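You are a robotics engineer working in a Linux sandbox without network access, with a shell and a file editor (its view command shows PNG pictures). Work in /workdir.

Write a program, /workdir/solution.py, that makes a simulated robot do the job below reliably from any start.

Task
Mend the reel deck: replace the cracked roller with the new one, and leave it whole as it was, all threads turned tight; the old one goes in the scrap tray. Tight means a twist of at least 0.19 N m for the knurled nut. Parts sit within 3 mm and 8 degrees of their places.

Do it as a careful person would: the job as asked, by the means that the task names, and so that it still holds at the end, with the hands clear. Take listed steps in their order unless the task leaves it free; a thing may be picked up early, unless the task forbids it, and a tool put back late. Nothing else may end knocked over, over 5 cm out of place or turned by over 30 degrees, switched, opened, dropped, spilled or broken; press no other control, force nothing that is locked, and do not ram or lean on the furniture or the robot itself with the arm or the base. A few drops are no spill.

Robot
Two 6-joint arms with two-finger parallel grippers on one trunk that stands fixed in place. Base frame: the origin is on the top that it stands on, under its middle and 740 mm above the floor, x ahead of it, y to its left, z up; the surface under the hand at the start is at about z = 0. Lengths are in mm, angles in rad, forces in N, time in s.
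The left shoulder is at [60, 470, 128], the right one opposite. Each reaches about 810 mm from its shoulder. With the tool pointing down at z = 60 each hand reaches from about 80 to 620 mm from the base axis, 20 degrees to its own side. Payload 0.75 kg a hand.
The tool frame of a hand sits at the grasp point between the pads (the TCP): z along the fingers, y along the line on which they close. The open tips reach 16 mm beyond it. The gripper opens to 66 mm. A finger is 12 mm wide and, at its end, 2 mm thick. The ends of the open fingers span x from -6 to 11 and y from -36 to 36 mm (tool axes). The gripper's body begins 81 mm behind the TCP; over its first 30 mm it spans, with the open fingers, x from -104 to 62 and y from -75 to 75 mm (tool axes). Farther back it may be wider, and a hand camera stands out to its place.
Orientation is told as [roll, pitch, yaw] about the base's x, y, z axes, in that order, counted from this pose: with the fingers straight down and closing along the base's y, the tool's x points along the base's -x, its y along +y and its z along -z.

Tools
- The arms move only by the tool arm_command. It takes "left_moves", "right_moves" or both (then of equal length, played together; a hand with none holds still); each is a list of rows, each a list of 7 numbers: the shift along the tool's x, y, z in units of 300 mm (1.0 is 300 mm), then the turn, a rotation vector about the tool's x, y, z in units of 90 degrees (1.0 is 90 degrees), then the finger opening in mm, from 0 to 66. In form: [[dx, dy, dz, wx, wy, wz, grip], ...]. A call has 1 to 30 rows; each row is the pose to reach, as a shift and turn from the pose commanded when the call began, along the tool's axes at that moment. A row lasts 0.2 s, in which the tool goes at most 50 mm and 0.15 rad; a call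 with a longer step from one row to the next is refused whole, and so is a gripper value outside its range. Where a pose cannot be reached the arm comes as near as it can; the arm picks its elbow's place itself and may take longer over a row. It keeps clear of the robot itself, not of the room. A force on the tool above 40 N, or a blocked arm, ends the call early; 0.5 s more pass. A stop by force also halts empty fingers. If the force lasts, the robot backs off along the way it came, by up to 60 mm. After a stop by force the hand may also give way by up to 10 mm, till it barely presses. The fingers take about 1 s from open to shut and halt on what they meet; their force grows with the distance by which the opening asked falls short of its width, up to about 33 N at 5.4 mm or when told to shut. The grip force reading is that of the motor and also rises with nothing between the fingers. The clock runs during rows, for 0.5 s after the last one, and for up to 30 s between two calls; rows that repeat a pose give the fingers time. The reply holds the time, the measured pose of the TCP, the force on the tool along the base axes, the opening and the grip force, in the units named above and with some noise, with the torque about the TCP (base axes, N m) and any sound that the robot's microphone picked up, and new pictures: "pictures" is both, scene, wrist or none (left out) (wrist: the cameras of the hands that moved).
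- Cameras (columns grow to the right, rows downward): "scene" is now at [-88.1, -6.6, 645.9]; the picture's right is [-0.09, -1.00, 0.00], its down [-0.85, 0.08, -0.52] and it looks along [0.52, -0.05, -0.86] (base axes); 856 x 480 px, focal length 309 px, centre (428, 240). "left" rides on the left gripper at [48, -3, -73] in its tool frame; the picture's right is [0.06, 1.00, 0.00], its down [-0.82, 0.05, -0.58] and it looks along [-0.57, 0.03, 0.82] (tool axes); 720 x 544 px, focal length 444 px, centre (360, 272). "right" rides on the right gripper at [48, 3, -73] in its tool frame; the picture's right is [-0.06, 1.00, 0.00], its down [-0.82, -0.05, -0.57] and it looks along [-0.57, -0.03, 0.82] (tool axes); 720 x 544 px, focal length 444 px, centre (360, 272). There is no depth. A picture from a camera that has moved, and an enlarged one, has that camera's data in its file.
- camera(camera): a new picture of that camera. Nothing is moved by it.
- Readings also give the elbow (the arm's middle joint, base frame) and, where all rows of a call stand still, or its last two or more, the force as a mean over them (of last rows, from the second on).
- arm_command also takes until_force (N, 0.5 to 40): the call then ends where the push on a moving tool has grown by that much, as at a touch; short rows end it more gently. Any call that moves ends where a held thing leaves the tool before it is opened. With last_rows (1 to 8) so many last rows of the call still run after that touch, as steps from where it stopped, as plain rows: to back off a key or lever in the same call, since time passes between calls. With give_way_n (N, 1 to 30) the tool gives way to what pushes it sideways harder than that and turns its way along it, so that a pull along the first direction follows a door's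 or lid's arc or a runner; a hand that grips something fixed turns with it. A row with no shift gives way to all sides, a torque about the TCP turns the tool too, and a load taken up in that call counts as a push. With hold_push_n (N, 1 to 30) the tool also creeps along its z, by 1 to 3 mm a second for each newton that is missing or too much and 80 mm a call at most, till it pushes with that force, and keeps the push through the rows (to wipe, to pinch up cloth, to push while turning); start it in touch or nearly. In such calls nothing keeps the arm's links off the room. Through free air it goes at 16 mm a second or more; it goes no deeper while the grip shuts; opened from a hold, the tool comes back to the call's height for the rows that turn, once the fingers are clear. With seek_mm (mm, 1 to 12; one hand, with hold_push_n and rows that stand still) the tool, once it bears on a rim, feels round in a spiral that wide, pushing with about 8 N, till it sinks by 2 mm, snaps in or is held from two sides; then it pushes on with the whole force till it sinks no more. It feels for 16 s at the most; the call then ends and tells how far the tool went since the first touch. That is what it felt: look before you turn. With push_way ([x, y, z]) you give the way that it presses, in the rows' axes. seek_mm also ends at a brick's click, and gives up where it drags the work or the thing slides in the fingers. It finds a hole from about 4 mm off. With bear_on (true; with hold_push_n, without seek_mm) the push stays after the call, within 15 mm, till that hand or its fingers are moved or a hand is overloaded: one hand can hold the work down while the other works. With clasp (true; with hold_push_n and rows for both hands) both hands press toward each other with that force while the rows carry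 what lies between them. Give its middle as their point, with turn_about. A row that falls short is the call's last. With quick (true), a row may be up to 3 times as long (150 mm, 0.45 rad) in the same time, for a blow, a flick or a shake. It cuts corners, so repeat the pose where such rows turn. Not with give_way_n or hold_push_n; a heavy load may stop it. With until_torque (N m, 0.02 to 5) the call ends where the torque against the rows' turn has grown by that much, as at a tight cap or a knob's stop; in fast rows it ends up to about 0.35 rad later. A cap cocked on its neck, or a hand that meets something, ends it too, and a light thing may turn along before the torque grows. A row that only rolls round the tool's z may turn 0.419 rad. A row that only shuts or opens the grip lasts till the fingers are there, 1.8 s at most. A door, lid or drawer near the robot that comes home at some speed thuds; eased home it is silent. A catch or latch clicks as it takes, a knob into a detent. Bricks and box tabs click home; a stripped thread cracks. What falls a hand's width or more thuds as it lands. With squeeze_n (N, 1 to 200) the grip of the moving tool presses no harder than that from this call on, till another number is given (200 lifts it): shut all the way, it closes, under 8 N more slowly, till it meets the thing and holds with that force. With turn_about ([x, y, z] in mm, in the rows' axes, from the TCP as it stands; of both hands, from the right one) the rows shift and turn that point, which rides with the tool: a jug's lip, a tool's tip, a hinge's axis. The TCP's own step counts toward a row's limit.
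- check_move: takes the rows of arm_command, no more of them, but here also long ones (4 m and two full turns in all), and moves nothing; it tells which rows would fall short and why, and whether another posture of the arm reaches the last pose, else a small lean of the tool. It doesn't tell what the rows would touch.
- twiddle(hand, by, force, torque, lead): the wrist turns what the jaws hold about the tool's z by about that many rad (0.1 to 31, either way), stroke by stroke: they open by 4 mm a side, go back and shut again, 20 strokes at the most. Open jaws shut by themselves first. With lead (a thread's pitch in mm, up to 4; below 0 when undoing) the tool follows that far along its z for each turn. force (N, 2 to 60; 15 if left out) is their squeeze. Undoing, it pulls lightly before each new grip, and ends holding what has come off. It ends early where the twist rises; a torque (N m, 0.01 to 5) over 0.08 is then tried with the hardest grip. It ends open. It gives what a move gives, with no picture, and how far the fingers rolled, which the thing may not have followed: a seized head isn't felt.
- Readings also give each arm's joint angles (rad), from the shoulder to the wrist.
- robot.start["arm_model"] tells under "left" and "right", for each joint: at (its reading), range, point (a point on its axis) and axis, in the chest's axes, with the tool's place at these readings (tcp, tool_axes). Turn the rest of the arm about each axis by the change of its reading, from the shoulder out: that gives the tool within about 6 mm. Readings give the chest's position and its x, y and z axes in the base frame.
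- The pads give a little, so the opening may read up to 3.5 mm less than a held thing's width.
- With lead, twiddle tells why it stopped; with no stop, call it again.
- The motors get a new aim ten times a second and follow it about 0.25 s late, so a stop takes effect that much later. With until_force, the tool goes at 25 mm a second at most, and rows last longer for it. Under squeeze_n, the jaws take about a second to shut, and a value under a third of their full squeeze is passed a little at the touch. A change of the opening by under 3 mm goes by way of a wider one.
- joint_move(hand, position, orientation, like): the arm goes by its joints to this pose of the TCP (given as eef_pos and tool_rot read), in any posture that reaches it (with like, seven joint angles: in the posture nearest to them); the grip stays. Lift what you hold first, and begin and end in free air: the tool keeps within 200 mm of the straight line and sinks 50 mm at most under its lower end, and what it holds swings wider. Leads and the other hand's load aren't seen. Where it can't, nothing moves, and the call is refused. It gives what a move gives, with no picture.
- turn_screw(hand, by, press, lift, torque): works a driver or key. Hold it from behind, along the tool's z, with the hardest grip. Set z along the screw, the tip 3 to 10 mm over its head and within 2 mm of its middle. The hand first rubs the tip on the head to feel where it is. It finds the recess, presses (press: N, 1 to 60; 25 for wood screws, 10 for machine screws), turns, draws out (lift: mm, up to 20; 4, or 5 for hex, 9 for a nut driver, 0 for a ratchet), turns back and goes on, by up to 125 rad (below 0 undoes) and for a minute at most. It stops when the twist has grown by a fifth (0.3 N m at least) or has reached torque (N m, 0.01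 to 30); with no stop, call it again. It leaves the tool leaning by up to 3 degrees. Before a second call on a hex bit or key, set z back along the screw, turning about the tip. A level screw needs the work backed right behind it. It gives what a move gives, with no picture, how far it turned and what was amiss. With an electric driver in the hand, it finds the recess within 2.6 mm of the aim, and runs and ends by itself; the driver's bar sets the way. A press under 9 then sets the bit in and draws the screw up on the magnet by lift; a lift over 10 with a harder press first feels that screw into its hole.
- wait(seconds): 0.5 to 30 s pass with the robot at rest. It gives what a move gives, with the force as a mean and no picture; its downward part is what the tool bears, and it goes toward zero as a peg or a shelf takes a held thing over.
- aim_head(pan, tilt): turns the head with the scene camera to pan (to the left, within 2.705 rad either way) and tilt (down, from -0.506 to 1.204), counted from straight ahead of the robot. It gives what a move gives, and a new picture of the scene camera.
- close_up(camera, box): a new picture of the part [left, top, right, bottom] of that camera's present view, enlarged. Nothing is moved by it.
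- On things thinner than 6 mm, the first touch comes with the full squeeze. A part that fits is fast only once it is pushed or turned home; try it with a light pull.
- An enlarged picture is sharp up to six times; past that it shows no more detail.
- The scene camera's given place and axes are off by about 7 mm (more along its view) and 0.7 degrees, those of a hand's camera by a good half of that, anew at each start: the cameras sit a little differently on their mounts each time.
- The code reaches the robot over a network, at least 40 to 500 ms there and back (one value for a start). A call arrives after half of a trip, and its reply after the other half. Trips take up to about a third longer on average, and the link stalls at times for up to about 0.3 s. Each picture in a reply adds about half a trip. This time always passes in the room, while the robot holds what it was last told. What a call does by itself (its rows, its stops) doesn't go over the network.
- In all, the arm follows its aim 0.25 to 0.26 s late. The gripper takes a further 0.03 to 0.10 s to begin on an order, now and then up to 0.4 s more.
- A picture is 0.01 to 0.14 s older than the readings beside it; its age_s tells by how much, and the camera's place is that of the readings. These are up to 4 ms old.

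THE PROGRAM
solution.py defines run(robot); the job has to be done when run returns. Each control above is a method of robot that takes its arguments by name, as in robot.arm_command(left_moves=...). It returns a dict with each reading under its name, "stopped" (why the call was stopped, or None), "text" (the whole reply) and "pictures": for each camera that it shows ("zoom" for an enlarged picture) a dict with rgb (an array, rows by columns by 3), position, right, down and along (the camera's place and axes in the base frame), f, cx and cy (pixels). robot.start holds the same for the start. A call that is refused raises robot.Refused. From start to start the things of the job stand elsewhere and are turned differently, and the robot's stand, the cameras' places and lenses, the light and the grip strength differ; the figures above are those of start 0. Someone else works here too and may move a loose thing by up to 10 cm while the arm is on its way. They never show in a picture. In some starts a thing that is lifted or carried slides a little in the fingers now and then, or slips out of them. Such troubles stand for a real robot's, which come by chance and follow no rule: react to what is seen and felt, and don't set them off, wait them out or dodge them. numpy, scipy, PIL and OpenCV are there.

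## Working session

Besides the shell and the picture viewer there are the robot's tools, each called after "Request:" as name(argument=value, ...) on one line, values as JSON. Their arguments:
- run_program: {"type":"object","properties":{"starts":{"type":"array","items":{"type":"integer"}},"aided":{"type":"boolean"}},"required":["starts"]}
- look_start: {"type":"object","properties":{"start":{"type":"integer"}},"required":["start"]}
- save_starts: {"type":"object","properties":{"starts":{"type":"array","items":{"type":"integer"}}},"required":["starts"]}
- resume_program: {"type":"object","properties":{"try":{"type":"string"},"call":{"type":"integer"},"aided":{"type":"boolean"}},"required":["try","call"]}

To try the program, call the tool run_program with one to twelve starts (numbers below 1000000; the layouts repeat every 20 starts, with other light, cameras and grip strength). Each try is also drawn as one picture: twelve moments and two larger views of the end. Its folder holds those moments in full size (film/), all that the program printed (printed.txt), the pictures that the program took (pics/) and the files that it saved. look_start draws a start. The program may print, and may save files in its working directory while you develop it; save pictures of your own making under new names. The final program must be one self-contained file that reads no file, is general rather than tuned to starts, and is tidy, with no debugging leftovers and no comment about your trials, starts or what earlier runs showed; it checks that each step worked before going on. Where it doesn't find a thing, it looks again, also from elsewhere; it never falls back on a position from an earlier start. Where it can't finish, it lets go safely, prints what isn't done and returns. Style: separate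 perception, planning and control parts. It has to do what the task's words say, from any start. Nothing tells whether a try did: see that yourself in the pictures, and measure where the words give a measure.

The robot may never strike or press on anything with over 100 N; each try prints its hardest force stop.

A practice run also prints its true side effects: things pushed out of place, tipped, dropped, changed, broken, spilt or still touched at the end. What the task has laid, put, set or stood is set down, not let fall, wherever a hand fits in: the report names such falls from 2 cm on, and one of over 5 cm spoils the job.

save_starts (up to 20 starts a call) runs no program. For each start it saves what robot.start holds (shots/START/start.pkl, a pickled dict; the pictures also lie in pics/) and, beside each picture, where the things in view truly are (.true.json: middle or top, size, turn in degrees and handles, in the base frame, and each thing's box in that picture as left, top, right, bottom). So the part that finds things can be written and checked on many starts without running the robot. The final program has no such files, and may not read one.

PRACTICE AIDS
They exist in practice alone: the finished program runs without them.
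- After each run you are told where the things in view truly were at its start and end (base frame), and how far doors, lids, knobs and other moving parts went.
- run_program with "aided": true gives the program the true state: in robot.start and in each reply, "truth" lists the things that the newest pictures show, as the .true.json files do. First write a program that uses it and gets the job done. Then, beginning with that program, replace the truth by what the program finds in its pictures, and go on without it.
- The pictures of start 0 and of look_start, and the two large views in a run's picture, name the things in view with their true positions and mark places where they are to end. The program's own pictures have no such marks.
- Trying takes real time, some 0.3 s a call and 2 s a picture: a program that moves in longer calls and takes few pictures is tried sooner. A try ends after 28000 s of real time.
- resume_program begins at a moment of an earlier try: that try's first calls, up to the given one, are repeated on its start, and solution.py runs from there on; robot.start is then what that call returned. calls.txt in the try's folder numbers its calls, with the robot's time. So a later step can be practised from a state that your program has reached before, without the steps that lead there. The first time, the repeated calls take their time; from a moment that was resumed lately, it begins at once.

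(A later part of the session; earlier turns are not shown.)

```bash
cd /workdir && cat src/a_geom.py src/b_vision.py
```

```text
"""Replace the cracked pinch roller of the reel deck.

Lengths are in mm, angles in rad. Poses are 4 x 4 matrices in the base frame.
The file has four parts: geometry, perception, planning and control.
"""
import contextlib
import copy
import itertools
from dataclasses import dataclass

import cv2
import numpy as np
from scipy.spatial.transform import Rotation


class Trouble(Exception):
    """A step could not be done."""


class DeckMoved(Trouble):
    """The deck is no longer where it was seen."""


class UnderCover(Trouble):
    """A part cannot be had until the cover is off again."""


# ---------------------------------------------------------------- geometry

TOOL_DOWN = np.diag([-1.0, 1.0, -1.0])
SIDE = {"right": 1, "left": -1}
UPPER_ARM, FOREARM, WRIST, ELBOW_BEND = 305.9, 300.0, 199.75, 0.1974
JOINT_RANGES = np.array([(-1.0, 1.9), (-1.2, 1.9), (0.42, 2.7), (-2.0, 2.0), (0.3, 2.1), (-2.9, 2.9)])
TIP = 16.0


def turn(axis, angle):
    c, s = np.cos(angle), np.sin(angle)
    i, j = {"x": (1, 2), "y": (2, 0), "z": (0, 1)}[axis]
    m = np.eye(3)
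    m[i, i], m[i, j], m[j, i], m[j, j] = c, -s, s, c
    return m


def from_rotvec(vector):
    return Rotation.from_rotvec(vector).as_matrix()


def to_rotvec(matrix):
    return Rotation.from_matrix(matrix).as_rotvec()


def pose(position=(0, 0, 0), axes=None):
    m = np.eye(4)
    m[:3, 3] = position
    if axes is not None:
        m[:3, :3] = axes
    return m


def inverse(p):
    return pose(-p[:3, :3].T @ p[:3, 3], p[:3, :3].T)


def apply(p, points):
    return np.asarray(points, float) @ p[:3, :3].T + p[:3, 3]


def shifted(p, shift):
    return pose(p[:3, 3] + shift, p[:3, :3])


def raised(p, height):
    return shifted(p, (0, 0, height))


def at_height(p, height):
    return raised(p, height - p[2, 3])


def upright(position, yaw=0.0):
    return pose(position, turn("z", yaw))


def pointing_down(position, yaw=0.0):
    return pose(position, turn("z", yaw) @ TOOL_DOWN)


def yaw_of(p):
    return float(np.arctan2(-p[0, 1], p[1, 1]))


def lean_of(p):
    return float(np.arccos(min(1.0, abs(p[2, 2]))))


def tilt_of(p):
    return float(np.arccos(np.clip(p[2, 2], -1, 1)))


def wrapped(angle, period=2 * np.pi):
    return (angle + period / 2) % period - period / 2


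def between(a, b, share):
    axes = from_rotvec(share * to_rotvec(b[:3, :3] @ a[:3, :3].T)) @ a[:3, :3]
    return pose(a[:3, 3] + share * (b[:3, 3] - a[:3, 3]), axes)


def gap(a, b):
    """Distance and angle between two poses."""
    return (float(np.linalg.norm(a[:3, 3] - b[:3, 3])),
            float(np.linalg.norm(to_rotvec(a[:3, :3].T @ b[:3, :3]))))


def shoulder(side):
    return np.array([60.0, -470.0 * SIDE[side], 128.0])


def tool_pose(side, q):
    s = SIDE[side]
    heading = turn("z", s * q[0])
    fore = heading @ turn("y", q[1] + q[2])
    axes = fore @ turn("z", s * q[3]) @ turn("y", q[4]) @ turn("z", s * q[5])
    upper = heading @ turn("y", q[1] + ELBOW_BEND)
    return pose(shoulder(side) + UPPER_ARM * upper[:, 2] + FOREARM * fore[:, 2] + WRIST * axes[:, 2], axes)


def joint_angles(side, tool):
    """Elbow-up joint angles for a tool pose; a pose too far away gives the stretched arm."""
    s = SIDE[side]
    w = tool[:3, 3] - WRIST * tool[:3, 2] - shoulder(side)
    heading = np.arctan2(w[1], w[0])
    elbow = np.arccos(np.clip((w @ w - UPPER_ARM ** 2 - FOREARM ** 2) / (2 * UPPER_ARM * FOREARM), -1, 0.995))
    upper = np.arctan2(np.hypot(w[0], w[1]), w[2]) - np.arctan2(
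        FOREARM * np.sin(elbow), UPPER_ARM + FOREARM * np.cos(elbow))
    rest = (turn("z", heading) @ turn("y", upper + elbow)).T @ tool[:3, :3]
    a, b, c = Rotation.from_matrix(rest).as_euler("ZYZ")
    return np.array([s * heading, upper - ELBOW_BEND, elbow + ELBOW_BEND, s * a, b, s * c])


def reachable(side, tool):
    q = joint_angles(side, tool)
    return bool((q > JOINT_RANGES[:, 0]).all() and (q < JOINT_RANGES[:, 1]).all())


# -------------------------------------------------------------- perception

DARK, TEAL, FAINT_TEAL, WOOD, LINE, RING, ANY = range(7)
PALE_WOOD, PLATE_TO_WOOD = (4.95, -0.18, 0.5), (-0.19, -0.135, 0.39)


class View:
    """A picture, with the pose that its camera is believed to have and the colour that it gives the bench."""

    def __init__(self, picture, camera=None, wood=PALE_WOOD):
        self.f, self.wood = picture["f"], wood
        self.centre = np.array([picture["cx"], picture["cy"]]) - 0.5
        u, _, v = np.linalg.svd(np.c_[picture["right"], picture["down"], picture["along"]])
        self.told = pose(picture["position"], u @ v)
        self.camera = self.told if camera is None else camera
        smooth = cv2.GaussianBlur(picture["rgb"].astype(np.float32), (0, 0), 0.8)
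        log = np.log(smooth + 12)
        self.light = smooth.mean(2)
        self.shade = log.mean(2)
        self.green = log[..., 1] - log[..., 0]
        self.warm = log[..., 0] - log[..., 2]
        self.colours = np.dstack([self.shade, self.green, self.warm])
        self.hidden = np.zeros(self.light.shape, np.uint8)

    def within(self, frame):
        """The same view for poses that are told in another frame."""
        view = copy.copy(self)
        view.camera = inverse(frame) @ self.camera
        return view

    def grain(self):
        """At each pixel, the cosine and sine of twice the edge's angle, or zero where there is no edge."""
        dy, dx = np.gradient(cv2.GaussianBlur(self.colours, (0, 0), 1.3), axis=(0, 1))
        grain = np.dstack([(dx * dx - dy * dy).sum(2), (2 * dx * dy).sum(2)])
        grain /= (dx * dx + dy * dy).sum(2, keepdims=True) + 0.025 ** 2
        grain[self.hidden > 0] = grain[[0, -1]] = grain[:, [0, -1]] = 0
        return grain

    def sample(self, image, points):
        last = np.array(self.light.shape[::-1]) - 1
        u, v = np.moveaxis(np.clip(np.round(self.project(points)), 0, last).astype(int), -1, 0)
        return image[v, u]

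    def project(self, points):
        c = apply(inverse(self.camera), points)
        return self.centre + self.f * c[..., :2] / np.maximum(c[..., 2:], 1.0)

    def on_plane(self, pixels, height):
        """Where the rays through these pixels meet a level plane."""
        flat = (np.asarray(pixels, float) - self.centre) / self.f
        rays = np.concatenate([flat, np.ones(flat.shape[:-1] + (1,))], -1) @ self.camera[:3, :3].T
        return self.camera[:3, 3] + rays * (height - self.camera[2, 3]) / np.minimum(rays[..., 2:], -1e-3)

    def shows(self, points, margin=4):
        uv = self.project(points)
        h, w = self.light.shape
        inside = (uv >= margin).all(-1) & (uv[..., 0] < w - 1 - margin) & (uv[..., 1] < h - 1 - margin)
        return inside & (self.sample(self.hidden, points) == 0) & (apply(inverse(self.camera), points)[..., 2] > 20)

    def silhouette(self, *solids):
        """The pixels within the hulls of these sets of points, as far as they are not hidden."""
        drawn = np.zeros(self.hidden.shape, np.uint8)
        for points in solids:
            uv = np.clip(np.round(self.project(points)), -5000, 5000).astype(np.int32)
            cv2.fillConvexPoly(drawn, cv2.convexHull(uv), 1)
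        return drawn & ~self.hidden

    def hide(self, *solids):
        self.hidden = self.hidden | self.silhouette(*solids)


class Outline:
    """Points on the edges of a thing, in its own frame.

    Each row holds a point, the edge's direction, the outward normal, the kind
    of contrast, and the depth of the wall under it. A wall that faces the
    camera shows its foot as the silhouette, one that faces away its top.
    """

    def __init__(self, *parts):
        self.rows = np.vstack([p.rows if isinstance(p, Outline) else p for p in parts])

    def seen_from(self, eye):
        rows = self.rows.copy()
        rows[:, 2] -= rows[:, 10] * facing(rows, eye)
        return rows


class RoundOutline:
    """The edges of a stack of discs (radius, foot, top), with rings on its end faces."""

    def __init__(self, discs, rings):
        self.discs, self.rings = discs, rings

    def seen_from(self, eye):
        rows = []
        for radius, foot, top in self.discs:
            for z, face_shows in ((foot, eye[2] < foot), (top, eye[2] > top)):
                rim = round_edge((0, 0, z), radius, round(3 * radius), ANY)
                rows.append(rim[facing(rim, eye) | face_shows])
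            if np.hypot(*eye[:2]) > 1.5 * radius:
                for s in (1, -1):
                    n = turn("z", np.arctan2(eye[1], eye[0]) + s * np.arccos(radius / np.hypot(*eye[:2])))[:, 0]
                    rows.append(line_edge(radius * n + (0, 0, foot + 2), radius * n + (0, 0, top - 2), 4, n, ANY))
        rows = np.vstack(rows + self.rings)
        rays = (eye - rows[:, :3]) / np.linalg.norm(eye - rows[:, :3], axis=1, keepdims=True)
        toward_eye = rows[:, :3] + np.arange(2.5, 30, 2)[:, None, None] * rays
        off_axis, z = np.hypot(toward_eye[..., 0], toward_eye[..., 1]), toward_eye[..., 2]
        hidden = sum((off_axis < radius - 0.3) & (z > foot) & (z < top) for radius, foot, top in self.discs)
        return rows[~hidden.any(0)]


def facing(rows, eye):
    return ((eye - rows[:, :3]) * rows[:, 6:9]).sum(1) > 0


def line_edge(a, b, count, normal, kind, wall=0.0):
    a, b = np.array(a, float), np.array(b, float)
    rest = np.r_[(b - a) / np.linalg.norm(b - a), normal, kind, wall]
    return np.c_[np.linspace(a, b, count), np.tile(rest, (count, 1))]


def round_edge(centre, radius, count, kind, wall=0.0):
    angle = np.arange(count) * 2 * np.pi / count
    normal = np.c_[np.cos(angle), np.sin(angle), 0 * angle]
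    along = np.c_[-np.sin(angle), np.cos(angle), 0 * angle]
    return np.c_[centre + radius * normal, along, normal, np.tile([kind, wall], (count, 1))]


def box_edges(x0, x1, y0, y1, z, spacing, kind, wall=0.0, corner=2.5):
    nx, ny = (max(3, round(d / spacing)) for d in (x1 - x0, y1 - y0))
    edges = []
    for x, y, s in ((x0, y0, -1), (x1, y1, 1)):
        edges.append(line_edge((x, y0 + corner, z), (x, y1 - corner, z), ny, (s, 0, 0), kind, wall))
        edges.append(line_edge((x0 + corner, y, z), (x1 - corner, y, z), nx, (0, s, 0), kind, wall))
    return np.vstack(edges)


def edges_in(view, outline, place):
    """The outline's visible points, with their pixels, their outward normals in the picture and their kinds."""
    rows = outline.seen_from(apply(inverse(place), view.camera[:3, 3]))
    points, along, normals = apply(place, rows[:, :3]), rows[:, 3:6] @ place[:3, :3].T, rows[:, 6:9] @ place[:3, :3].T
    uv = view.project(points)
    tangent = view.project(points + 0.2 * along) - uv
    n = np.c_[tangent[:, 1], -tangent[:, 0]]
    n /= np.linalg.norm(n, axis=1, keepdims=True) + 1e-9
    outward = ((view.project(points + 0.2 * normals) - uv) * n).sum(1, keepdims=True) >= 0
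    return points, uv, np.where(outward, n, -n), rows[:, 9].astype(int)


def find_edges(view, outline, place, reach):
    """Search across each edge point for the expected contrast, up to `reach` pixels away."""
    points, uv, n, kind = edges_in(view, outline, place)
    steps = np.arange(-reach - 2, reach + 2.01, 0.5)
    profiles = 0
    for aside in (-1.5, 0, 1.5):
        at = ((uv + aside * n[:, ::-1] * (-1, 1))[:, None] + steps[:, None] * n[:, None]).astype(np.float32)
        profiles += np.array([cv2.remap(c, at[..., 0], at[..., 1], cv2.INTER_LINEAR, borderMode=cv2.BORDER_REPLICATE)
                              for c in (view.light, view.shade, view.green, view.warm)]) / 3
    light, shade, green, warm = profiles[:, :, 6:-2] - profiles[:, :, 2:-6]
    light = light / (profiles[0].max(1, keepdims=True) + 12)
    valley = (profiles[1, :, :-8] + profiles[1, :, 8:]) / 2 - profiles[1, :, 4:-4]
    score = np.choose(kind[:, None], [
        1.5 * light, -1.5 * green, -4 * green, -warm, 1.5 * valley, -1.5 * valley,
        np.sqrt(shade ** 2 + green ** 2 + warm ** 2)])
    best = np.clip(score.argmax(1), 1, score.shape[1] - 2)
    a, b, c = (score[np.arange(len(best)), best + k] for k in (-1, 0, 1))
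    offset = steps[4:-4][best] + 0.5 * np.clip((a - c) / (2 * np.minimum(a - 2 * b + c, -1e-6)), -1, 1)
    shown = view.shows(points)
    return points, uv + offset[:, None] * n, n, shown & (b > 0.12) & (b >= a) & (b >= c), shown


class Fit:
    """The pose of a thing, with how many of its edge points were found and how many are in view."""

    def __init__(self, place, found=0, shown=0):
        self.place, self.found, self.shown = place, found, shown
        self.quality = found - shown / 2

    def good(self, count, share):
        return self.found >= count and self.found >= share * self.shown


def align(view, outline, guess, spread, pivot=None, start=None, reaches=(10, 6, 4, 3, 3), slack=1.2):
    """Fit the pose of an outline to a picture.

    `spread` tells how far it may be from `guess`: three turns about `pivot`, then three shifts.
    """
    pivot = apply(inverse(guess), guess[:3, 3] if pivot is None else pivot)
    weight = np.asarray(spread, float) ** -2
    place = guess if start is None else start
    axes, eye = view.camera[:3, :3], view.camera[:3, 3]
    for reach in reaches:
        points, pixels, n, ok, shown = find_edges(view, outline, place, reach)
        local, pixels, n = apply(inverse(place), points[ok]), pixels[ok], n[ok]
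        for _ in range(6):
            points, middle = apply(place, local), apply(place, pivot)
            c = (points - eye) @ axes
            miss = ((view.centre + view.f * c[:, :2] / c[:, 2:] - pixels) * n).sum(1)
            slope = view.f / c[:, 2:] * np.c_[n, -(n * c[:, :2]).sum(1) / c[:, 2]] @ axes.T
            jacobian = np.c_[np.cross(points - middle, slope), slope]
            trust = (1 + (miss / max(slack, reach / 2.5)) ** 2) ** -2
            back = np.r_[to_rotvec(guess[:3, :3] @ place[:3, :3].T), apply(guess, pivot) - middle]
            step = np.linalg.solve(jacobian.T @ (jacobian * trust[:, None]) + np.diag(weight),
                                   weight * back - jacobian.T @ (trust * miss))
            place = pose(middle + step[3:], from_rotvec(step[:3])) @ pose(-middle) @ place
    return Fit(place, int((np.abs(miss) < slack).sum()), int(shown.sum()))


def likely_poses(view, outline, places, shifts, keep=4):
    """Try each place with each shift, and keep those whose outlines follow the picture's edges best."""
    grain, found = view.grain(), []
    for place in places:
        points, _, n, _ = edges_in(view, outline, place)
        expected = np.c_[n[:, 0] ** 2 - n[:, 1] ** 2, 2 * n[:, 0] * n[:, 1]]
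        votes = np.einsum("spc,pc->s", view.sample(grain, points + shifts[:, None]), expected) / len(n)
        found.append((votes.max(), shifted(place, shifts[votes.argmax()])))
    return [place for _, place in sorted(found, key=lambda f: -f[0])[:keep]]


def grid(*axes):
    """All shifts within a box; each axis is told by its half width and its step."""
    steps = [step * np.arange(-round(half / step), round(half / step) + 1) for half, step in axes]
    return np.stack(np.meshgrid(*steps), -1).reshape(-1, len(axes))


def rough_poses(view, outline, guess, span=72, keep=4):
    """Likely poses when the guess may be many pixels off: slide, turn and scale the outline over the picture."""
    shrink, pad = 4, 60
    fields = {}
    for kind, channel in ((DARK, view.shade), (TEAL, -view.green), (WOOD, -view.warm)):
        small = cv2.resize(channel, None, fx=1 / shrink, fy=1 / shrink, interpolation=cv2.INTER_AREA)
        g = np.stack(np.gradient(cv2.GaussianBlur(small, (0, 0), 0.9))[::-1], -1)
        g = g / (np.linalg.norm(g, axis=-1, keepdims=True) + 0.05) * (view.hidden[::shrink, ::shrink, None] == 0)
        fields[kind] = np.pad(g, ((pad, pad), (pad, pad), (0, 0)))
    s = span // shrink
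    distance = np.linalg.norm(guess[:3, 3] - view.camera[:3, 3])
    found = []
    for roll in np.linspace(-0.12, 0.12, 7):
        for nearer in np.linspace(-0.06, 0.06, 5):
            place = view.camera @ upright((0, 0, nearer * distance), roll) @ inverse(view.camera) @ guess
            _, uv, normals, kinds = edges_in(view, outline, place)
            votes = np.zeros((2 * s + 1, 2 * s + 1))
            for (u, v), n, kind in zip(np.round((uv + 0.5) / shrink - 0.5).astype(int) + pad, normals, kinds):
                if kind in fields and s <= u < fields[kind].shape[1] - s and s <= v < fields[kind].shape[0] - s:
                    votes += np.maximum(fields[kind][v - s:v + s + 1, u - s:u + s + 1] @ n, 0) ** 2
            dv, du = (np.array(np.unravel_index(votes.argmax(), votes.shape)) - s) * shrink / view.f
            slide = view.camera @ pose(axes=from_rotvec((-dv, du, 0))) @ inverse(view.camera)
            found.append((votes.max(), slide @ place))
    return [place for _, place in sorted(found, key=lambda f: -f[0])[:keep]]


def finger_outline(opening):
    edges = (((5, 0, 16.2), (-3, -0.1, 15.9), 6, (0, -1, 0.3)),
             ((-3.73, 0.55, 10), (-21.19, 5.44, -38), 14, (0, -1, 0)),
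             ((8.75, 2.81, 14), (14.47, 14.85, -14), 14, (1, 0, 1)))
    out = np.array([0, opening / 2, 0])
    return Outline(*[line_edge((a + out) * (1, s, 1), (b + out) * (1, s, 1), count, np.multiply(n, (1, s, 1)), DARK)
                     for s in (1, -1) for a, b, count, n in edges])


def hide_fingers(view, tool, opening):
    hull = np.array([(7, -1, 17), (-7.5, -1, 17), (10, 3, 17), (-26, 5, -48), (18, 18, -17), (24, 4, -25),
                     (24, 75, -36), (-26, 75, -48), (-10, 75, -70), (-20, 7, -70)], float)
    for s in (1, -1):
        view.hide(apply(tool, (hull + (0, opening / 2, 0)) * (1, s, 1)))


def find_mount(picture, told_mount, opening):
    """The pose of a hand's camera in its tool frame, from the silhouettes of the fingers."""
    view = View(picture, np.eye(4))
    outline, guess = finger_outline(opening), inverse(told_mount)
    points, _, n, _ = edges_in(view, outline, guess)
    g = np.stack(np.gradient(cv2.GaussianBlur(view.shade, (0, 0), 3))[::-1], -1)
    g /= np.linalg.norm(g, axis=-1, keepdims=True) + 0.03
    shifts = grid((9, 1), (9, 1), (20, 2))
    uv = np.round(view.project(points + shifts[:, None])).astype(int)
    votes = (g[uv[..., 1].clip(0, g.shape[0] - 1), uv[..., 0].clip(0, g.shape[1] - 1)] * n).sum(-1).clip(0).sum(1)
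    fit = align(view, outline, guess, (0.015, 0.015, 0.015, 8, 8, 18), pivot=np.zeros(3),
                start=shifted(guess, shifts[votes.argmax()]), reaches=(8, 5, 3, 3))
    return Fit(inverse(fit.place), fit.found, fit.shown)
```

```bash
cd /workdir && cat src/c_things.py
```

```text
@dataclass(frozen=True)
class Shape:
    """A kind of part. Its frame lies in its foot."""

    outline: object
    size: tuple
    pinch: float
    waist: float
    colour: object
    ups: tuple = (0.0,)

    @property
    def is_round(self):
        return isinstance(self.outline, RoundOutline)

    @property
    def opening(self):
        return self.waist + 14

    def solids(self, place, margin=0.0):
        """The part in this pose, as the corners of a few convex pieces."""
        if self.is_round:
            return [apply(place, np.vstack([round_edge((0, 0, z), radius + margin, 20, ANY)[:, :3] for z in ends]))
                    for radius, *ends in self.outline.discs]
        return [corners(place, np.add(size, (2 * margin, 2 * margin, 0))) for size in (COVER_PLATE, COVER_RIDGE)]


def is_brass(shade, green, warm):
    return warm + green > 0.22


def is_black(shade, green, warm):
    return (shade < -0.45) & (shade + 1.2 * warm < -0.85) & (green < 0.33)


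def is_brown(shade, green, warm):
    return (np.abs(warm - green - 0.4 * shade - 0.62) < 0.24) & (green < -0.08)


def is_teal(shade, green, warm):
    return green > 0.33


def is_red(shade, green, warm):
    return green < -0.42


def is_bare(shade, green, warm):
    return (np.abs(green - 0.08 * shade) < 0.055) & (np.abs(warm) < 0.19) & (shade > -0.8)


# The deck's frame lies under its middle, with x toward the reels.
PLATE = 62.6
DECK_SIZE = (234.0, 270.0, PLATE)
STUDS = {"left": np.array([-42.0, 75.0, 93.0]), "right": np.array([-42.0, -75.0, 93.0])}
NUT_STANDS = {"left": np.array([8.0, 68.0, PLATE]), "right": np.array([8.0, -68.0, PLATE])}
STUD_TOP, PITCH, THREAD = 104.0, 1.0, 6.0
COVER_SEAT = np.array([-42.0, 0.0, 80.0])
COVER_PLATE, COVER_RIDGE = (56.0, 184.0, 13.0), (24.0, 70.0, 27.0)
PIN, PIN_TOP = np.array([-42.0, -25.0, 66.0]), 85.0
TRAY_SIZE, TRAY_FLOOR = (130.0, 170.0, 30.0), 4.0
BENCH = ((-40.0, 560.0), (-600.0, 600.0))

DECK = Outline(
    box_edges(81.0, 101.5, -17.5, 17.5, PLATE, 4.4, DARK),
    box_edges(-108.2, -81.1, -112.6, -55.6, PLATE, 4.4, LINE),
    *[round_edge((60.4, s * 70.25, 67.5), 29.9, 32, DARK, 3.7) for s in (1, -1)],
    *[round_edge((60.4, s * 70.25, 69.0), 23.0, 24, RING) for s in (1, -1)],
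    *[line_edge((-105, s * 125.5, 62.1), (105, s * 125.5, 62.1), 24, (0, -s, 0), WOOD) for s in (1, -1)],
    *[line_edge((x, y - 7, 67.7), (x, y + 7, 67.7), 4, (s, 0, 0), DARK, 3.5)
      for y in np.arange(5) * 25 - 4.85 for x, s in ((-105.0, -1), (-87.6, 1))],
    *[line_edge((-101, y, 67.7), (-91, y, 67.7), 4, (0, s, 0), DARK, 3.5) for y, s in ((-15.85, -1), (106.15, 1))])
COVER_RIM = Outline(
    line_edge((28, -88, 13), (28, 88, 13), 36, (1, 0, 0), TEAL, 3),
    *[line_edge((-25, s * 92, 13), (25, s * 92, 13), 16, (0, s, 0), TEAL, 3) for s in (1, -1)],
    *[line_edge((-28, s * 67, 13), (-28, s * 89, 13), 8, (-1, 0, 0), TEAL, 3) for s in (1, -1)])
COVER_OUTLINE = Outline(
    COVER_RIM, line_edge((-28, -58, 13), (-28, 58, 13), 24, (-1, 0, 0), TEAL, 11.6),
    *[line_edge((-8, s * 35.1, 25), (8, s * 35.1, 25), 8, (0, s, 0), FAINT_TEAL, 12) for s in (1, -1)],
    *[round_edge((0, s * 75, 13), 3.7, 8, ANY) for s in (1, -1)])
NUT_OUTLINE = RoundOutline([(7.7, 0.3, 9), (12.7, 9, 23)], [
    round_edge((0, 0, 1.1), 3.2, 24, DARK), round_edge((0, 0, 22.9), 3.55, 24, DARK)])
ROLLER_OUTLINE = RoundOutline([(15, 0, 18)], [
    round_edge((0, 0, z), radius, 16, ANY) for radius, z in ((8, -0.1), (8, 18.1), (3.3, 1.2), (3.3, 16.8))])

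COVER = Shape(COVER_OUTLINE, (56, 184, 27), 20, 23, is_teal, (-0.35, 0.0, 0.35))
NUT = Shape(NUT_OUTLINE, (26, 26, 23), 14, 25, is_brass, (0.0, 0.55, 1.1, np.pi / 2, 2.35, np.pi))
NEW_ROLLER = Shape(ROLLER_OUTLINE, (30, 30, 18), 10, 29.5, is_black, (0.0, 0.75, np.pi / 2))
OLD_ROLLER = Shape(ROLLER_OUTLINE, (30, 30, 18), 10, 29.5, is_brown, (0.0, 0.75, np.pi / 2))


def wood_colour(view, deck):
    """The colour that the bench has for this camera and in this light, judged by the deck's grey plate."""
    points = apply(deck, grid((110, 4), (118, 4), (0, 1)) + (0, 0, PLATE))
    colours = view.sample(view.colours, points[view.shows(points)])
    return np.median(colours[colours[:, 0] > np.median(colours[:, 0]) - 0.1], 0) + PLATE_TO_WOOD


def tint(view, blur=0.5):
    """The picture's shade, green and warm, counted from the colour that the bench has in it."""
    samples = view.colours[::8, ::8].reshape(-1, 3)
    wooden = samples[(np.abs(samples - view.wood) < (0.6, 0.08, 0.15)).all(1)]
    return np.moveaxis(cv2.GaussianBlur(view.colours, (0, 0), blur) - np.median([*wooden, *[view.wood] * 99], 0), -1, 0)


def colour_mask(view, colour, near):
    """The pixels that have this colour, without small gaps and slivers, for things as far away as a point."""
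    mask, scale = colour(*tint(view)).astype(np.uint8), view.f / np.linalg.norm(near - view.camera[:3, 3])
    for operation, reach in ((cv2.MORPH_CLOSE, 3.0), (cv2.MORPH_OPEN, 1.0)):
        width = 2 * int(np.clip(reach * scale, 1, 12)) + 1
        mask = cv2.morphologyEx(mask, operation, cv2.getStructuringElement(cv2.MORPH_ELLIPSE, (width, width)))
    return mask & ~view.hidden


def bare_bench(view, step=4.0):
    """Points on the bench, and how far round each of them it is seen to be empty."""
    points = np.stack(np.meshgrid(*[np.arange(*ends, step) for ends in BENCH], [0.0], indexing="ij"), -1)[:, :, 0]
    bare = (view.shows(points) & view.sample(is_bare(*tint(view, 2.0)), points)).astype(np.uint8)
    bare = cv2.morphologyEx(bare, cv2.MORPH_CLOSE, np.ones((3, 3)))
    return points, step * cv2.distanceTransform(np.pad(bare, 1), cv2.DIST_L2, 5)[1:-1, 1:-1]


def corners(place, size):
    return apply(place, np.array(list(itertools.product((-0.5, 0.5), (-0.5, 0.5), (0, 1)))) * size)


def over(frame, size, points, margin=0.0):
    return (np.abs(apply(inverse(frame), points)[..., :2]) < np.array(size[:2]) / 2 + margin).all(-1)


def patches(view, colour, size, level):
    """Level poses of the patches that have this colour and about this size, if they rest at `level`."""
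    mask, found = colour_mask(view, colour, view.camera[:3, 3] * (1, 1, 0)), []
    for contour in cv2.findContours(mask, cv2.RETR_LIST, cv2.CHAIN_APPROX_NONE)[0]:
        points = view.on_plane(contour[:, 0], level + size[2] / 2)[:, :2].astype(np.float32)
        middle, (width, length), degrees = cv2.minAreaRect(points)
        if width > length:
            width, length, degrees = length, width, degrees + 90
        fits = all(0.6 * want - 5 < got < 1.2 * want + 22 for got, want in zip((width, length), size))
        if fits and all(low < at < high for at, (low, high) in zip(middle, BENCH)):
            found.append(upright((*middle, level), wrapped(np.radians(degrees), np.pi)))
    return found


def top_of(block):
    return block[0][2, 3] + block[1][2]


def level_under(point, supports):
    return max([0.0] + [top_of(block) for block in supports if over(*block, point, -12)])


def rough_places(view, shape, supports):
    """Where a part may lie: on one of these blocks, or on the bench where none of them hides it."""
    found = []
    for block in [*supports, (pose(), (np.inf, np.inf, 5.0))]:
        higher = [b for b in supports if top_of(b) > top_of(block)]
        for place in patches(view, shape.colour, shape.size, top_of(block)):
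            pixel = view.project(place[:3, 3] + (0, 0, shape.size[2] / 2))
            hidden = any(over(*b, view.on_plane(pixel, top_of(b) + 10), -15) for b in higher)
            if over(*block, place[:3, 3], 5) and not hidden:
                found.append(place)
    return found


def rough_decks(view):
    return [cover @ pose(-COVER_SEAT) for cover in patches(view, is_teal, COVER.size, COVER_SEAT[2])]


def closed_deck(eye):
    """The edges of the deck and of its seated cover, without those that the cover hides from an eye."""
    points, top = DECK.rows[:, :3], COVER_SEAT[2] + COVER_PLATE[2]
    crossings = points + (eye - points) * (top - points[:, 2:]) / (eye[2] - points[:, 2:])
    hidden = over(pose(COVER_SEAT), COVER_PLATE, crossings, 3)
    return Outline(DECK.rows[~hidden], COVER_RIM.rows + np.r_[COVER_SEAT, np.zeros(8)])


def fit_deck(view, closed, guess, doubt, pivot):
    """Fit the deck; `doubt` tells by how many mm the guess may be off, with turns about `pivot` to match."""
    outline = closed_deck(apply(inverse(guess), view.camera[:3, 3])) if closed else DECK
    starts = rough_poses(view, outline, guess) if doubt > 5 else [guess]
    spread = (doubt / 200,) * 3 + (doubt,) * 3
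    return max((align(view, outline, guess, spread, pivot, start) for start in starts), key=lambda f: f.found)


def best_fit(view, shape, starts, spread, slack=1.2):
    fits = [align(view, shape.outline, start, spread, apply(start, (0, 0, shape.pinch)), reaches=reaches, slack=slack)
            for start in starts for reaches in ((4, 3, 3), (12, 8, 5, 3, 3))]
    return max(fits, key=lambda f: f.quality)


def fit_held(view, shape, hold):
    """The pose of a part in the fingers, where it may have slid and swung. The view is in the tool's frame."""
    spread, slack = (0.02, 0.1, 0.01, 3, 0.6, 3), 1.8 if shape.is_round else 1.2
    fit = best_fit(view, shape, [hold], spread, slack)
    if fit.good(30, 0.72) and gap(fit.place, hold)[0] < 1:
        return fit
    pinch = pose(apply(hold, (0, 0, shape.pinch)))
    swung = [pinch @ pose(axes=turn("y", a)) @ inverse(pinch) @ hold for a in np.arange(-0.7, 0.71, 0.035)]
    starts = likely_poses(view, shape.outline, swung, grid((12, 1), (1, 1), (12, 1)))
    moved = best_fit(view, shape, starts, spread, slack)
    return moved if moved.quality > fit.quality + 4 * (gap(moved.place, hold)[1] > 0.2) else fit


def fit_resting(view, shape, guess, span):
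    """The pose of a part that rests within `span` of the guess, turned about as the guess is."""
    turns = [0.0] if shape.is_round else np.arange(-span, span + 1, 2) / 100
    places = [pose(guess[:3, 3], turn("z", a) @ guess[:3, :3]) for a in turns]
    shifts = grid((span, 1), (span, 1), (span * 0.6, 2))
    starts = likely_poses(view, shape.outline, places, shifts)
    return best_fit(view, shape, [guess] + starts, (0.02, 0.02, 0.02, 4, 4, 4))


def fit_cover(view, guess):
    """The pose of the cover's rim, exact enough to find the studs. The view is in the deck's frame."""
    start = fit_resting(view, COVER, guess, 10).place
    return align(view, COVER_RIM, guess, (0.03, 0.004, 0.1, 9, 9, 9), apply(guess, (0, 0, 13)), start, (6, 4, 3, 3))


def patch_near(view, shape, guess, span):
    """The pixels round the guess that have the part's colour."""
    middle, reach = apply(guess, (0, 0, shape.size[2] / 2)), span + shape.size[1] / 2 + 4
    window = view.silhouette(middle + round_edge((0, 0, 0), reach, 16, ANY)[:, :3] @ view.camera[:3, :3].T)
    return colour_mask(view, shape.colour, middle) & window


def core_of(patch):
    """A patch without what is much thinner than its thickest piece."""
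    thickness = cv2.distanceTransform(patch, cv2.DIST_L2, 5)
    radius = 0.6 * thickness.max()
    return patch & (cv2.distanceTransform((thickness < radius).astype(np.uint8), cv2.DIST_L2, 5) <= 1.4 * radius)


def overlap(a, b):
    return np.count_nonzero(a & b) / max(np.count_nonzero(a | b), 1)


def is_shown(view, shape, fit, expected):
    """Whether a fit has enough of the part's edges and colour.

    Glare or shadow may hide the colour, so edges alone do for a part that is upright or lies as expected.
    """
    drawn = view.silhouette(*shape.solids(fit.place))
    coloured = overlap(drawn, drawn & patch_near(view, shape, fit.place, 0))
    if coloured > 0.5:
        return fit.good(25, 0.55)
    return (expected or tilt_of(fit.place) < 0.45) and fit.good(50, 0.7 - 0.3 * coloured)


def laid_over(view, shape, place, patch):
    """The pose shifted so that its silhouette has the middle and, within reason, the area of a patch."""
    wanted, eye = cv2.moments(patch), view.camera[:3, 3]
    for _ in range(3):
        drawn = cv2.moments(view.silhouette(*shape.solids(place)))
        if drawn["m00"] and wanted["m00"]:
            middle = apply(place, (0, 0, shape.size[2] / 2))
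            pixel = view.project(middle) + [wanted[k] / wanted["m00"] - drawn[k] / drawn["m00"] for k in ("m10", "m01")]
            farther = np.clip(np.sqrt(drawn["m00"] / wanted["m00"]), 0.97, 1.02)
            place = shifted(place, eye + farther * (view.on_plane(pixel, middle[2]) - eye) - middle)
    return place


def fit_anyhow(view, shape, guess, span):
    """The pose of a part that may lie near the guess in any way, by its edges and its patch of colour."""
    middle, patch = pose(apply(guess, (0, 0, shape.size[2] / 2))), core_of(patch_near(view, shape, guess, span))

    def likeness(place):
        return overlap(view.silhouette(*shape.solids(place)), patch)

    def score(fit):
        stable = shape.is_round and lean_of(fit.place) < 0.1
        return fit.quality + 60 * likeness(fit.place) + 12 * stable + 3 * (fit is resting)

    resting, fits = fit_resting(view, shape, guess, span), []
    if not shape.is_round and resting.good(30, 0.75):
        return resting
    for up in shape.ups:
        stands = shape.is_round and np.sin(up) < 0.1
        if shape.is_round:
            turns = [turn("z", a) @ turn("y", up) for a in ([0] if stands else np.arange(0, 2 * np.pi, 0.2))]
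        else:
            turns = [turn("z", yaw_of(guess) + a) @ turn("x", b) @ turn("y", up)
                     for a in np.arange(-0.15, 0.16, 0.075) for b in np.arange(-0.3, 0.31, 0.1)]
        places = [middle @ pose(axes=axes) @ pose((0, 0, -shape.size[2] / 2)) for axes in turns]
        laid = sorted((laid_over(view, shape, place, patch) for place in places), key=likeness)
        starts = [*laid[-2:], *likely_poses(view, shape.outline, laid, grid((6, 1), (6, 1), (12, 4)), keep=2),
                  *likely_poses(view, shape.outline, places, grid((span, 1.5), (span, 1.5), (12, 4)), keep=2)]
        fits += [best_fit(view, shape, [start], (0.02 if stands else 0.15,) * 3 + (4, 4, 4)) for start in starts]
    return max([resting, *fits], key=score)
```

```bash
cd /workdir && cat src/d_plan.py src/e_hand.py
```

```text
# ---------------------------------------------------------------- planning

PINCH_DEPTH = 12.0
TRAVEL_HEIGHT, CARRY_HEIGHT, STAIR = 160.0, 38.0, 20.0
LEANS = (0.62, 0.74, -0.85, -0.95)
ROBOT_BLOCKS = [(pose(), (70, 70, 700)), *[(pose(shoulder(side) * (1, 1, 0)), (170, 170, 90)) for side in SIDE]]
DECK_BLOCKS = [((0, 0), DECK_SIZE), ((-96, 45), (18, 122, 68)), ((-30, 40), (17, 40, 79)), ((-23.5, -25), (6, 6, 83)),
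               (PIN[:2], (6, 6, PIN_TOP)), *[(stud[:2], (6, 6, STUD_TOP)) for stud in STUDS.values()],
               *[((x, s * y), size) for s in (1, -1) for x, y, size in (
                   (60, 70, (60, 60, 69)), (60, 70, (8, 8, 85)), (-10, 110, (10, 10, 76)), (-42, 75, (10, 10, 90)))]]
LEAFLET_BLOCKS = [((260, 0), (220, 640, 85)), ((295, 0), (220, 640, 265))]
BESIDE_BENCH = [((0, 760 * s), (1400, 400, 400)) for s in (1, -1)]
TRAY_BLOCKS = [block for s in (1, -1) for block in (((63 * s, 0), (6, 170, 30)), ((0, 83 * s), (130, 6, 30)))]


def other(side):
    return "left" if side == "right" else "right"


def viewing_yaw(side):
    """With this yaw a hand's camera looks over the deck."""
    return 0.6 * SIDE[side]


def backed(tool, distance):
    return tool @ pose((0, 0, -distance))


def gripper_points(opening):
    fingers = [(x, s * (opening / 2 + share * min(2 + back / 2, 42)), TIP - back) for back in np.arange(0, 97, 8)
               for x in (-4 - back / 3, 0, 7 + back / 4) for share in (0, 0.5, 1) for s in (1, -1)]
    body = [(x, y, z) for x in np.linspace(-104, 62, 12) for y in np.linspace(-75, 75, 11) for z in (-81, -111)]
    wrist = list(itertools.product((-40, 40), (-40, 40), (-150, -WRIST)))
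    return np.array(fingers + body + wrist)


def clearances(tool, opening, blocks):
    """How far the gripper stays from the bench and from each block (a level pose with a size)."""
    points = apply(tool, gripper_points(opening))
    found = [points[:, 2].min()]
    for place, size in blocks:
        local = apply(inverse(place), points)
        out = np.c_[np.abs(local[:, :2]) - np.array(size[:2]) / 2, local[:, 2] - size[2]]
        found.append((np.linalg.norm(out.clip(0), axis=1) + out.max(1).clip(max=0)).min())
    return np.array(found)


def ranked(hand, choices, opening, blocks, margin=0.0, approach=35.0):
    """The pairs of a part's pose and its pose in the fingers that the arm can do, those with most room first."""
    def cost(choice):
        tool = choice[0] @ inverse(choice[1])
        way = [tool, backed(tool, approach)]
        if lean_of(tool) > 0.3:
            way.append(at_height(way[1], TRAVEL_HEIGHT))
        if not all(map(hand.reaches, way)):
            return np.inf
        room = np.min([clearances(p, opening, blocks) for p in way], 0)
        if room[0] < 0 or room[1:].min() < margin:
            return np.inf
        yaw, axis = wrapped(yaw_of(tool) - viewing_yaw(hand.side)), choice[1][:3, 2]
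        askew = abs(axis[1]) * np.hypot(axis[0], axis[2])
        return (3 + 6 * lean_of(tool)) * (14 - room).clip(0).sum() + 5 * abs(yaw) + 40 * lean_of(tool) + 70 * askew

    costs = [cost(choice) for choice in choices]
    return [choices[k] for k in np.argsort(costs) if costs[k] < np.inf]


def safe_height(tool, shape, hold, blocks):
    """The lowest height at which the tool and its load pass well over all that lies under them."""
    half, margin = np.array(shape.size) / 2, 8 + shape.size[1] / 15
    load = grid(*[(h, h / np.ceil(h / 14)) for h in half]) + (0, 0, half[2])
    points = apply(tool, np.vstack([apply(hold, load), gripper_points(shape.waist)]))
    rises = [CARRY_HEIGHT - points[:, 2].min()]
    for block in blocks:
        rises += list(top_of(block) + margin - points[over(*block, points, margin), 2])
    return min(4 * np.ceil((tool[2, 3] + max(rises)) / 4), TRAVEL_HEIGHT)


def low_way(start, goal, shape, hold, blocks):
    """The corners of a way that steps up and down with the things under it, so that a load cannot fall far."""
    distance, angle = gap(start, goal)
    tools = [between(start, goal, share) for share in np.linspace(0, 1, 2 + int(distance / 6 + angle / 0.1))]
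    heights = [safe_height(tool, shape, hold, blocks) for tool in tools]
    heights = np.minimum(np.maximum.accumulate(heights), np.maximum.accumulate(heights[::-1])[::-1])
    heights += (heights.max() - heights) % STAIR
    way = [at_height(start, heights[0])]
    for before, after, first, second in zip(tools, tools[1:], heights, heights[1:]):
        if first != second:
            way += [at_height(before if second > first else after, height) for height in (first, second)]
    return way + [at_height(goal, heights[-1])]


def hold_for(shape, swing=0.0, spin=0.0):
    """A part's pose in the fingers, with its axis swung away from theirs."""
    return pose((0, 0, PINCH_DEPTH), TOOL_DOWN @ turn("y", swing) @ turn("z", spin)) @ pose((0, 0, -shape.pinch))


def spun(shape, place):
    """The poses in which a part looks the same."""
    return [place @ upright((0, 0, 0), a) for a in np.arange(32) * np.pi / 16] if shape.is_round else [place]


def grasps(shape, place):
    """Ways to take a part. One that has fallen over is taken with the hand leaning toward its top."""
    if not shape.is_round:
        return [(place, hold_for(shape, spin=spin)) for spin in (np.pi / 2, -np.pi / 2)]
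    tilt = tilt_of(place)
    if tilt < 0.6:
        return [(p, hold_for(shape)) for p in spun(shape, place)]
    if tilt > 2.6:
        return [(p, hold_for(shape, np.sign(lean) * np.pi - lean)) for p in spun(shape, place) for lean in LEANS]
    lying = upright(place[:3, 3], np.arctan2(place[1, 2], place[0, 2])) @ pose(axes=turn("y", tilt))
    return [(lying @ upright((0, 0, 0), np.pi * (lean < 0)), hold_for(shape, np.sign(lean) * tilt - lean))
            for lean in LEANS]


def rough_grasps(shape, place):
    """Ways to get a part out of a tight spot. The hand may lean, and close on any two sides of a round part."""
    if shape.is_round:
        pinches, sideways = [(0, 0, shape.pinch)], [0]
        yaws = np.arctan2(place[1, 2], place[0, 2]) + np.arange(16) * np.pi / 8
    else:
        pinches, sideways = [(0, along, shape.pinch) for along in (0, 20, -20)], [0, 0.14, -0.14, 0.28, -0.28]
        yaws = yaw_of(place) + np.array([0.5, -0.5]) * np.pi
    tools = [pose(apply(place, pinch), turn("z", yaw) @ turn("x", aside) @ turn("y", lean) @ TOOL_DOWN)
             for pinch, yaw, aside, lean in itertools.product(pinches, yaws, sideways, np.arange(-3, 4) * 0.2)]
    return [(place, inverse(backed(tool, PINCH_DEPTH + 14 * abs(tool[2, 1]))) @ place) for tool in tools]


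def rests(shape, hold):
    """The poses in which a held part can be set on the bench as far as the hand leans, the most upright first."""
    if not shape.is_round:
        return [pose()]
    wrist = -hold[2, :3]
    swing, spin = np.arctan2(np.hypot(*wrist[:2]), wrist[2]), np.pi - np.arctan2(wrist[1], wrist[0])
    heights = {0.0: shape.pinch, np.pi / 2: shape.size[0] / 2, np.pi: shape.size[2] - shape.pinch}
    return [pose((0, 0, height), turn("y", tilt) @ turn("z", spin)) @ pose((0, 0, -shape.pinch))
            for tilt, height in heights.items() if abs(swing - tilt) < 1.15]


def free_spots(points, room, shape, near, level_axes):
    """Spots with room for the part and the fingers, the nearest first."""
    step = points[1, 0, 0] - points[0, 0, 0]
    for along in np.linspace(-1, 1, 5) * (shape.size[1] - shape.size[0]) / 2:
        shift = np.round(along * level_axes[:2, 1] / step).astype(int)
        room = np.minimum(room, np.roll(room, shift, (0, 1)))
    cost = (np.linalg.norm(points[..., :2] - near, axis=-1) + 15 * (44 - room).clip(0))[room > 33]
    left, spots = points[room > 33][np.argsort(cost)], []
    while len(left):
        spots.append(pose(left[0], level_axes))
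        left = left[np.linalg.norm(left - left[0], axis=1) > 22]
    return spots


# ----------------------------------------------------------------- control


class Link:
    """The robot, with its newest readings."""

    def __init__(self, robot):
        self.robot = robot
        self.readings = robot.start

    def call(self, name, **arguments):
        try:
            reply = getattr(self.robot, name)(**arguments)
        except self.robot.Refused as refusal:
            raise Trouble(f"{name} was refused: {refusal}") from refusal
        if "left_eef_pos" in reply:
            self.readings = reply
        return reply


class Hand:
    """One arm. Takes true poses, and makes up for its reading error and its joints' friction."""

    SHOULDER_GIVE = 0.0076

    def __init__(self, link, side):
        self.link, self.side = link, side
        self.opening, self.load, self.doubt, self.wood = 66.0, None, 15.0, PALE_WOOD
        self.mount = inverse(self.told()) @ View(link.readings["pictures"][side]).told
        self.error_shift, self.error_turn = np.zeros(3), np.eye(3)
        self.rest_rising = np.array([-2.0, 10.0, 0.0, -3.0, -3.0, -4.0]) / 1000
        self.rest_falling = np.array([2.0, 38.0, 8.0, 3.0, 3.0, 4.0]) / 1000
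        self.lose_aim()

    def reading(self, name):
        return self.link.readings[f"{self.side}_{name}"]

    def told(self):
        axes = Rotation.from_euler("xyz", self.reading("tool_rot")).as_matrix() @ TOOL_DOWN
        return pose(self.reading("eef_pos"), axes)

    def heading(self, tool):
        offset = tool[:3, 3] - shoulder(self.side)
        return turn("z", np.arctan2(offset[1], offset[0]))

    def error_at(self, tool):
        heading = self.heading(tool)
        return heading @ self.error_turn @ heading.T

    def true(self):
        told = self.told()
        return pose(told[:3, 3] + self.error_shift, self.error_at(told) @ told[:3, :3])

    def as_told(self, tool):
        return pose(tool[:3, 3] - self.error_shift, self.error_at(tool).T @ tool[:3, :3])

    def correct(self, tool):
        """Take this as the true pose that goes with the present readings."""
        told = self.told()
        heading = self.heading(told)
        self.error_shift = tool[:3, 3] - told[:3, 3]
        self.error_turn = heading.T @ tool[:3, :3] @ told[:3, :3].T @ heading

    def reaches(self, tool):
        return reachable(self.side, self.as_told(tool))

    def presses(self):
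        """Whether the hand pushes down harder than its joints' friction explains."""
        return self.reading("ft_force")[2] > 11.5

    def lose_aim(self):
        """The robot has changed the commanded pose itself: estimate it from the motors' torque."""
        told = self.told()
        lever = (told[:3, 3] - WRIST * told[:3, 2] - shoulder(self.side)) / 1000
        torque = np.cross(lever, self.reading("ft_force")) @ self.heading(told)[:, 1]
        lag = (self.rest_rising + self.rest_falling) / 2
        lag[1] += self.SHOULDER_GIVE * (torque - 0.5)
        self.aim, self.aim_known = joint_angles(self.side, told) - lag, False

    def renew_aim(self):
        """In free air, command the estimated aim outright, so that it is known again."""
        if not self.aim_known:
            aim = tool_pose(self.side, self.aim)
            self.link.call("joint_move", hand=self.side, position=aim[:3, 3].tolist(),
                           orientation=Rotation.from_matrix(aim[:3, :3] @ TOOL_DOWN).as_euler("xyz").tolist(),
                           like=list(self.reading("joint angles")))
            self.aim_known = True

    def send(self, aims, **options):
        start = inverse(tool_pose(self.side, self.aim))
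        steps = [start @ tool_pose(self.side, aim) for aim in aims]
        rows = [[*(s[:3, 3] / 300).tolist(), *(to_rotvec(s[:3, :3]) / (np.pi / 2)).tolist(), float(self.opening)]
                for s in steps]
        reply = self.link.call("arm_command", **{f"{self.side}_moves": rows}, **options)
        self.aim = aims[-1]
        if reply["stopped"] or "out of reach" in reply["text"] or "hold_push_n" in options:
            self.lose_aim()
        self.check_load()
        return reply

    def check_load(self):
        if self.load and self.reading("gripper_width") < 10:
            part, self.load = self.load, None
            part.place, part.lost = self.true() @ part.hold, True
            raise Trouble(f"the {part.name} slipped out of the fingers")

    def path(self, goal, step):
        """Joint angles along a straight line. The last joint takes the way that stays within its range."""
        ends = [joint_angles(self.side, p) for p in (self.told(), goal)]
        bare = [tool_pose(self.side, q * (1, 1, 1, 1, 1, 0)) for q in ends]
        distance, angle = gap(*bare)
        count = int(np.ceil(max(distance / step, (angle + abs(ends[1][5] - ends[0][5])) / 0.11, 1)))
        path = []
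        for share in np.linspace(0, 1, count + 1):
            q = joint_angles(self.side, between(*bare, share))
            path.append(np.r_[q[:5], ends[0][5] + share * (ends[1][5] - ends[0][5])])
        return path

    def move(self, target, step=22.0, free=True, **options):
        """Go straight to a true pose. Only a move through free air teaches about friction."""
        q, *path = self.path(self.as_told(target), step)
        aim, way, aims = self.aim, np.zeros(6), []
        for wanted in path:
            moves = np.abs(wanted - q) > 0.0012
            way = np.where(moves, np.sign(wanted - q), way)
            q = np.where(moves, wanted, q)
            aim = np.where(moves, q - np.where(way > 0, self.rest_rising, self.rest_falling), aim)
            aims.append(aim)
        known = self.aim_known
        for first in range(0, len(aims), 26):
            rows = aims[first:first + 26]
            reply = self.send(rows + rows[-1:], **options)
            if reply["stopped"]:
                return reply
        if free and known and self.aim_known and not self.presses():
            lag = joint_angles(self.side, self.told()) - self.aim
            self.rest_rising += 0.5 * (way > 0) * np.clip(lag - self.rest_rising, -0.012, 0.012)
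            self.rest_falling += 0.5 * (way < 0) * np.clip(lag - self.rest_falling, -0.012, 0.012)
        return reply

    def glide(self, target, step=22.0):
        self.renew_aim()
        if self.move(target, step)["stopped"]:
            raise Trouble(f"the {self.side} hand met something on its way")

    def settle(self, target, across=0.8, height=1.5):
        """Move through free air, and correct until the readings agree. The joints stick, so the bar sinks."""
        for leeway in (1, 1, 1.1, 1.25, 1.5, 1.8, 2.2, 3, 5):
            self.glide(target)
            miss = np.abs(self.true() - target)[:3, 3] / leeway
            if np.hypot(*miss[:2]) < across and miss[2] < height and gap(self.true(), target)[1] < 0.015 * leeway:
                return
        raise Trouble(f"the {self.side} hand does not get to its place")

    def travel(self, target):
        """Go up, across and down to a pose in free air."""
        here = self.true()
        if np.linalg.norm((target - here)[:2, 3]) > 30 or gap(here, target)[1] > 0.5:
            if here[2, 3] < TRAVEL_HEIGHT - 10:
                self.glide(at_height(here, TRAVEL_HEIGHT))
            if target[2, 3] < TRAVEL_HEIGHT - 10:
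                self.glide(at_height(target, TRAVEL_HEIGHT))
            self.doubt = max(self.doubt, 3.0)
        self.settle(target, 3, 3)

    def pull(self):
        """Rise in small steps. Tell whether the load comes along, or holds the hand back."""
        start = self.true()
        for height in (8, 12, 16, 20):
            self.move(raised(start, height), step=3, free=False)
            if self.true()[2, 3] > start[2, 3] + 6.5:
                return True
            if self.reading("ft_force")[2] < -18:
                break
        return False

    def sink(self, depth):
        """Go down in small steps until the load rests on something, then ease off."""
        start = self.true()
        for down in np.arange(2.0, depth, 2.0):
            self.move(raised(start, -down), free=False)
            if self.presses():
                break
        self.move(raised(self.true(), 1.5), free=False)

    def grip(self, opening, **options):
        self.opening = opening
        return self.send([self.aim], **options)

    def roll(self, angle, step=0.4, **options):
        """Turn the last joint alone; positive is clockwise seen from above."""
        count = max(1, int(np.ceil(abs(angle) / step)))
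        change = np.array([0, 0, 0, 0, 0, SIDE[self.side] * angle / count])
        return self.send([self.aim + change * k for k in (*range(1, count + 1), count)], **options)

    def wrist(self):
        """The last joint's angle, counted as in roll."""
        return SIDE[self.side] * self.reading("joint angles")[-1]

    def wrist_for(self, place):
        """The last joint's angle when pointing down with this level pose's yaw."""
        return SIDE[self.side] * joint_angles(self.side, self.as_told(place @ pose(axes=TOOL_DOWN)))[5]

    def twist(self, angle):
        """Roll a little, and tell the torque against it."""
        self.roll(angle)
        return self.reading("moment")[2]

    def picture(self):
        return self.link.call("camera", camera=self.side)["pictures"][self.side]

    def view(self):
        view = View(self.picture(), self.true() @ self.mount, self.wood)
        hide_fingers(view, self.true(), self.reading("gripper_width"))
        return view
```

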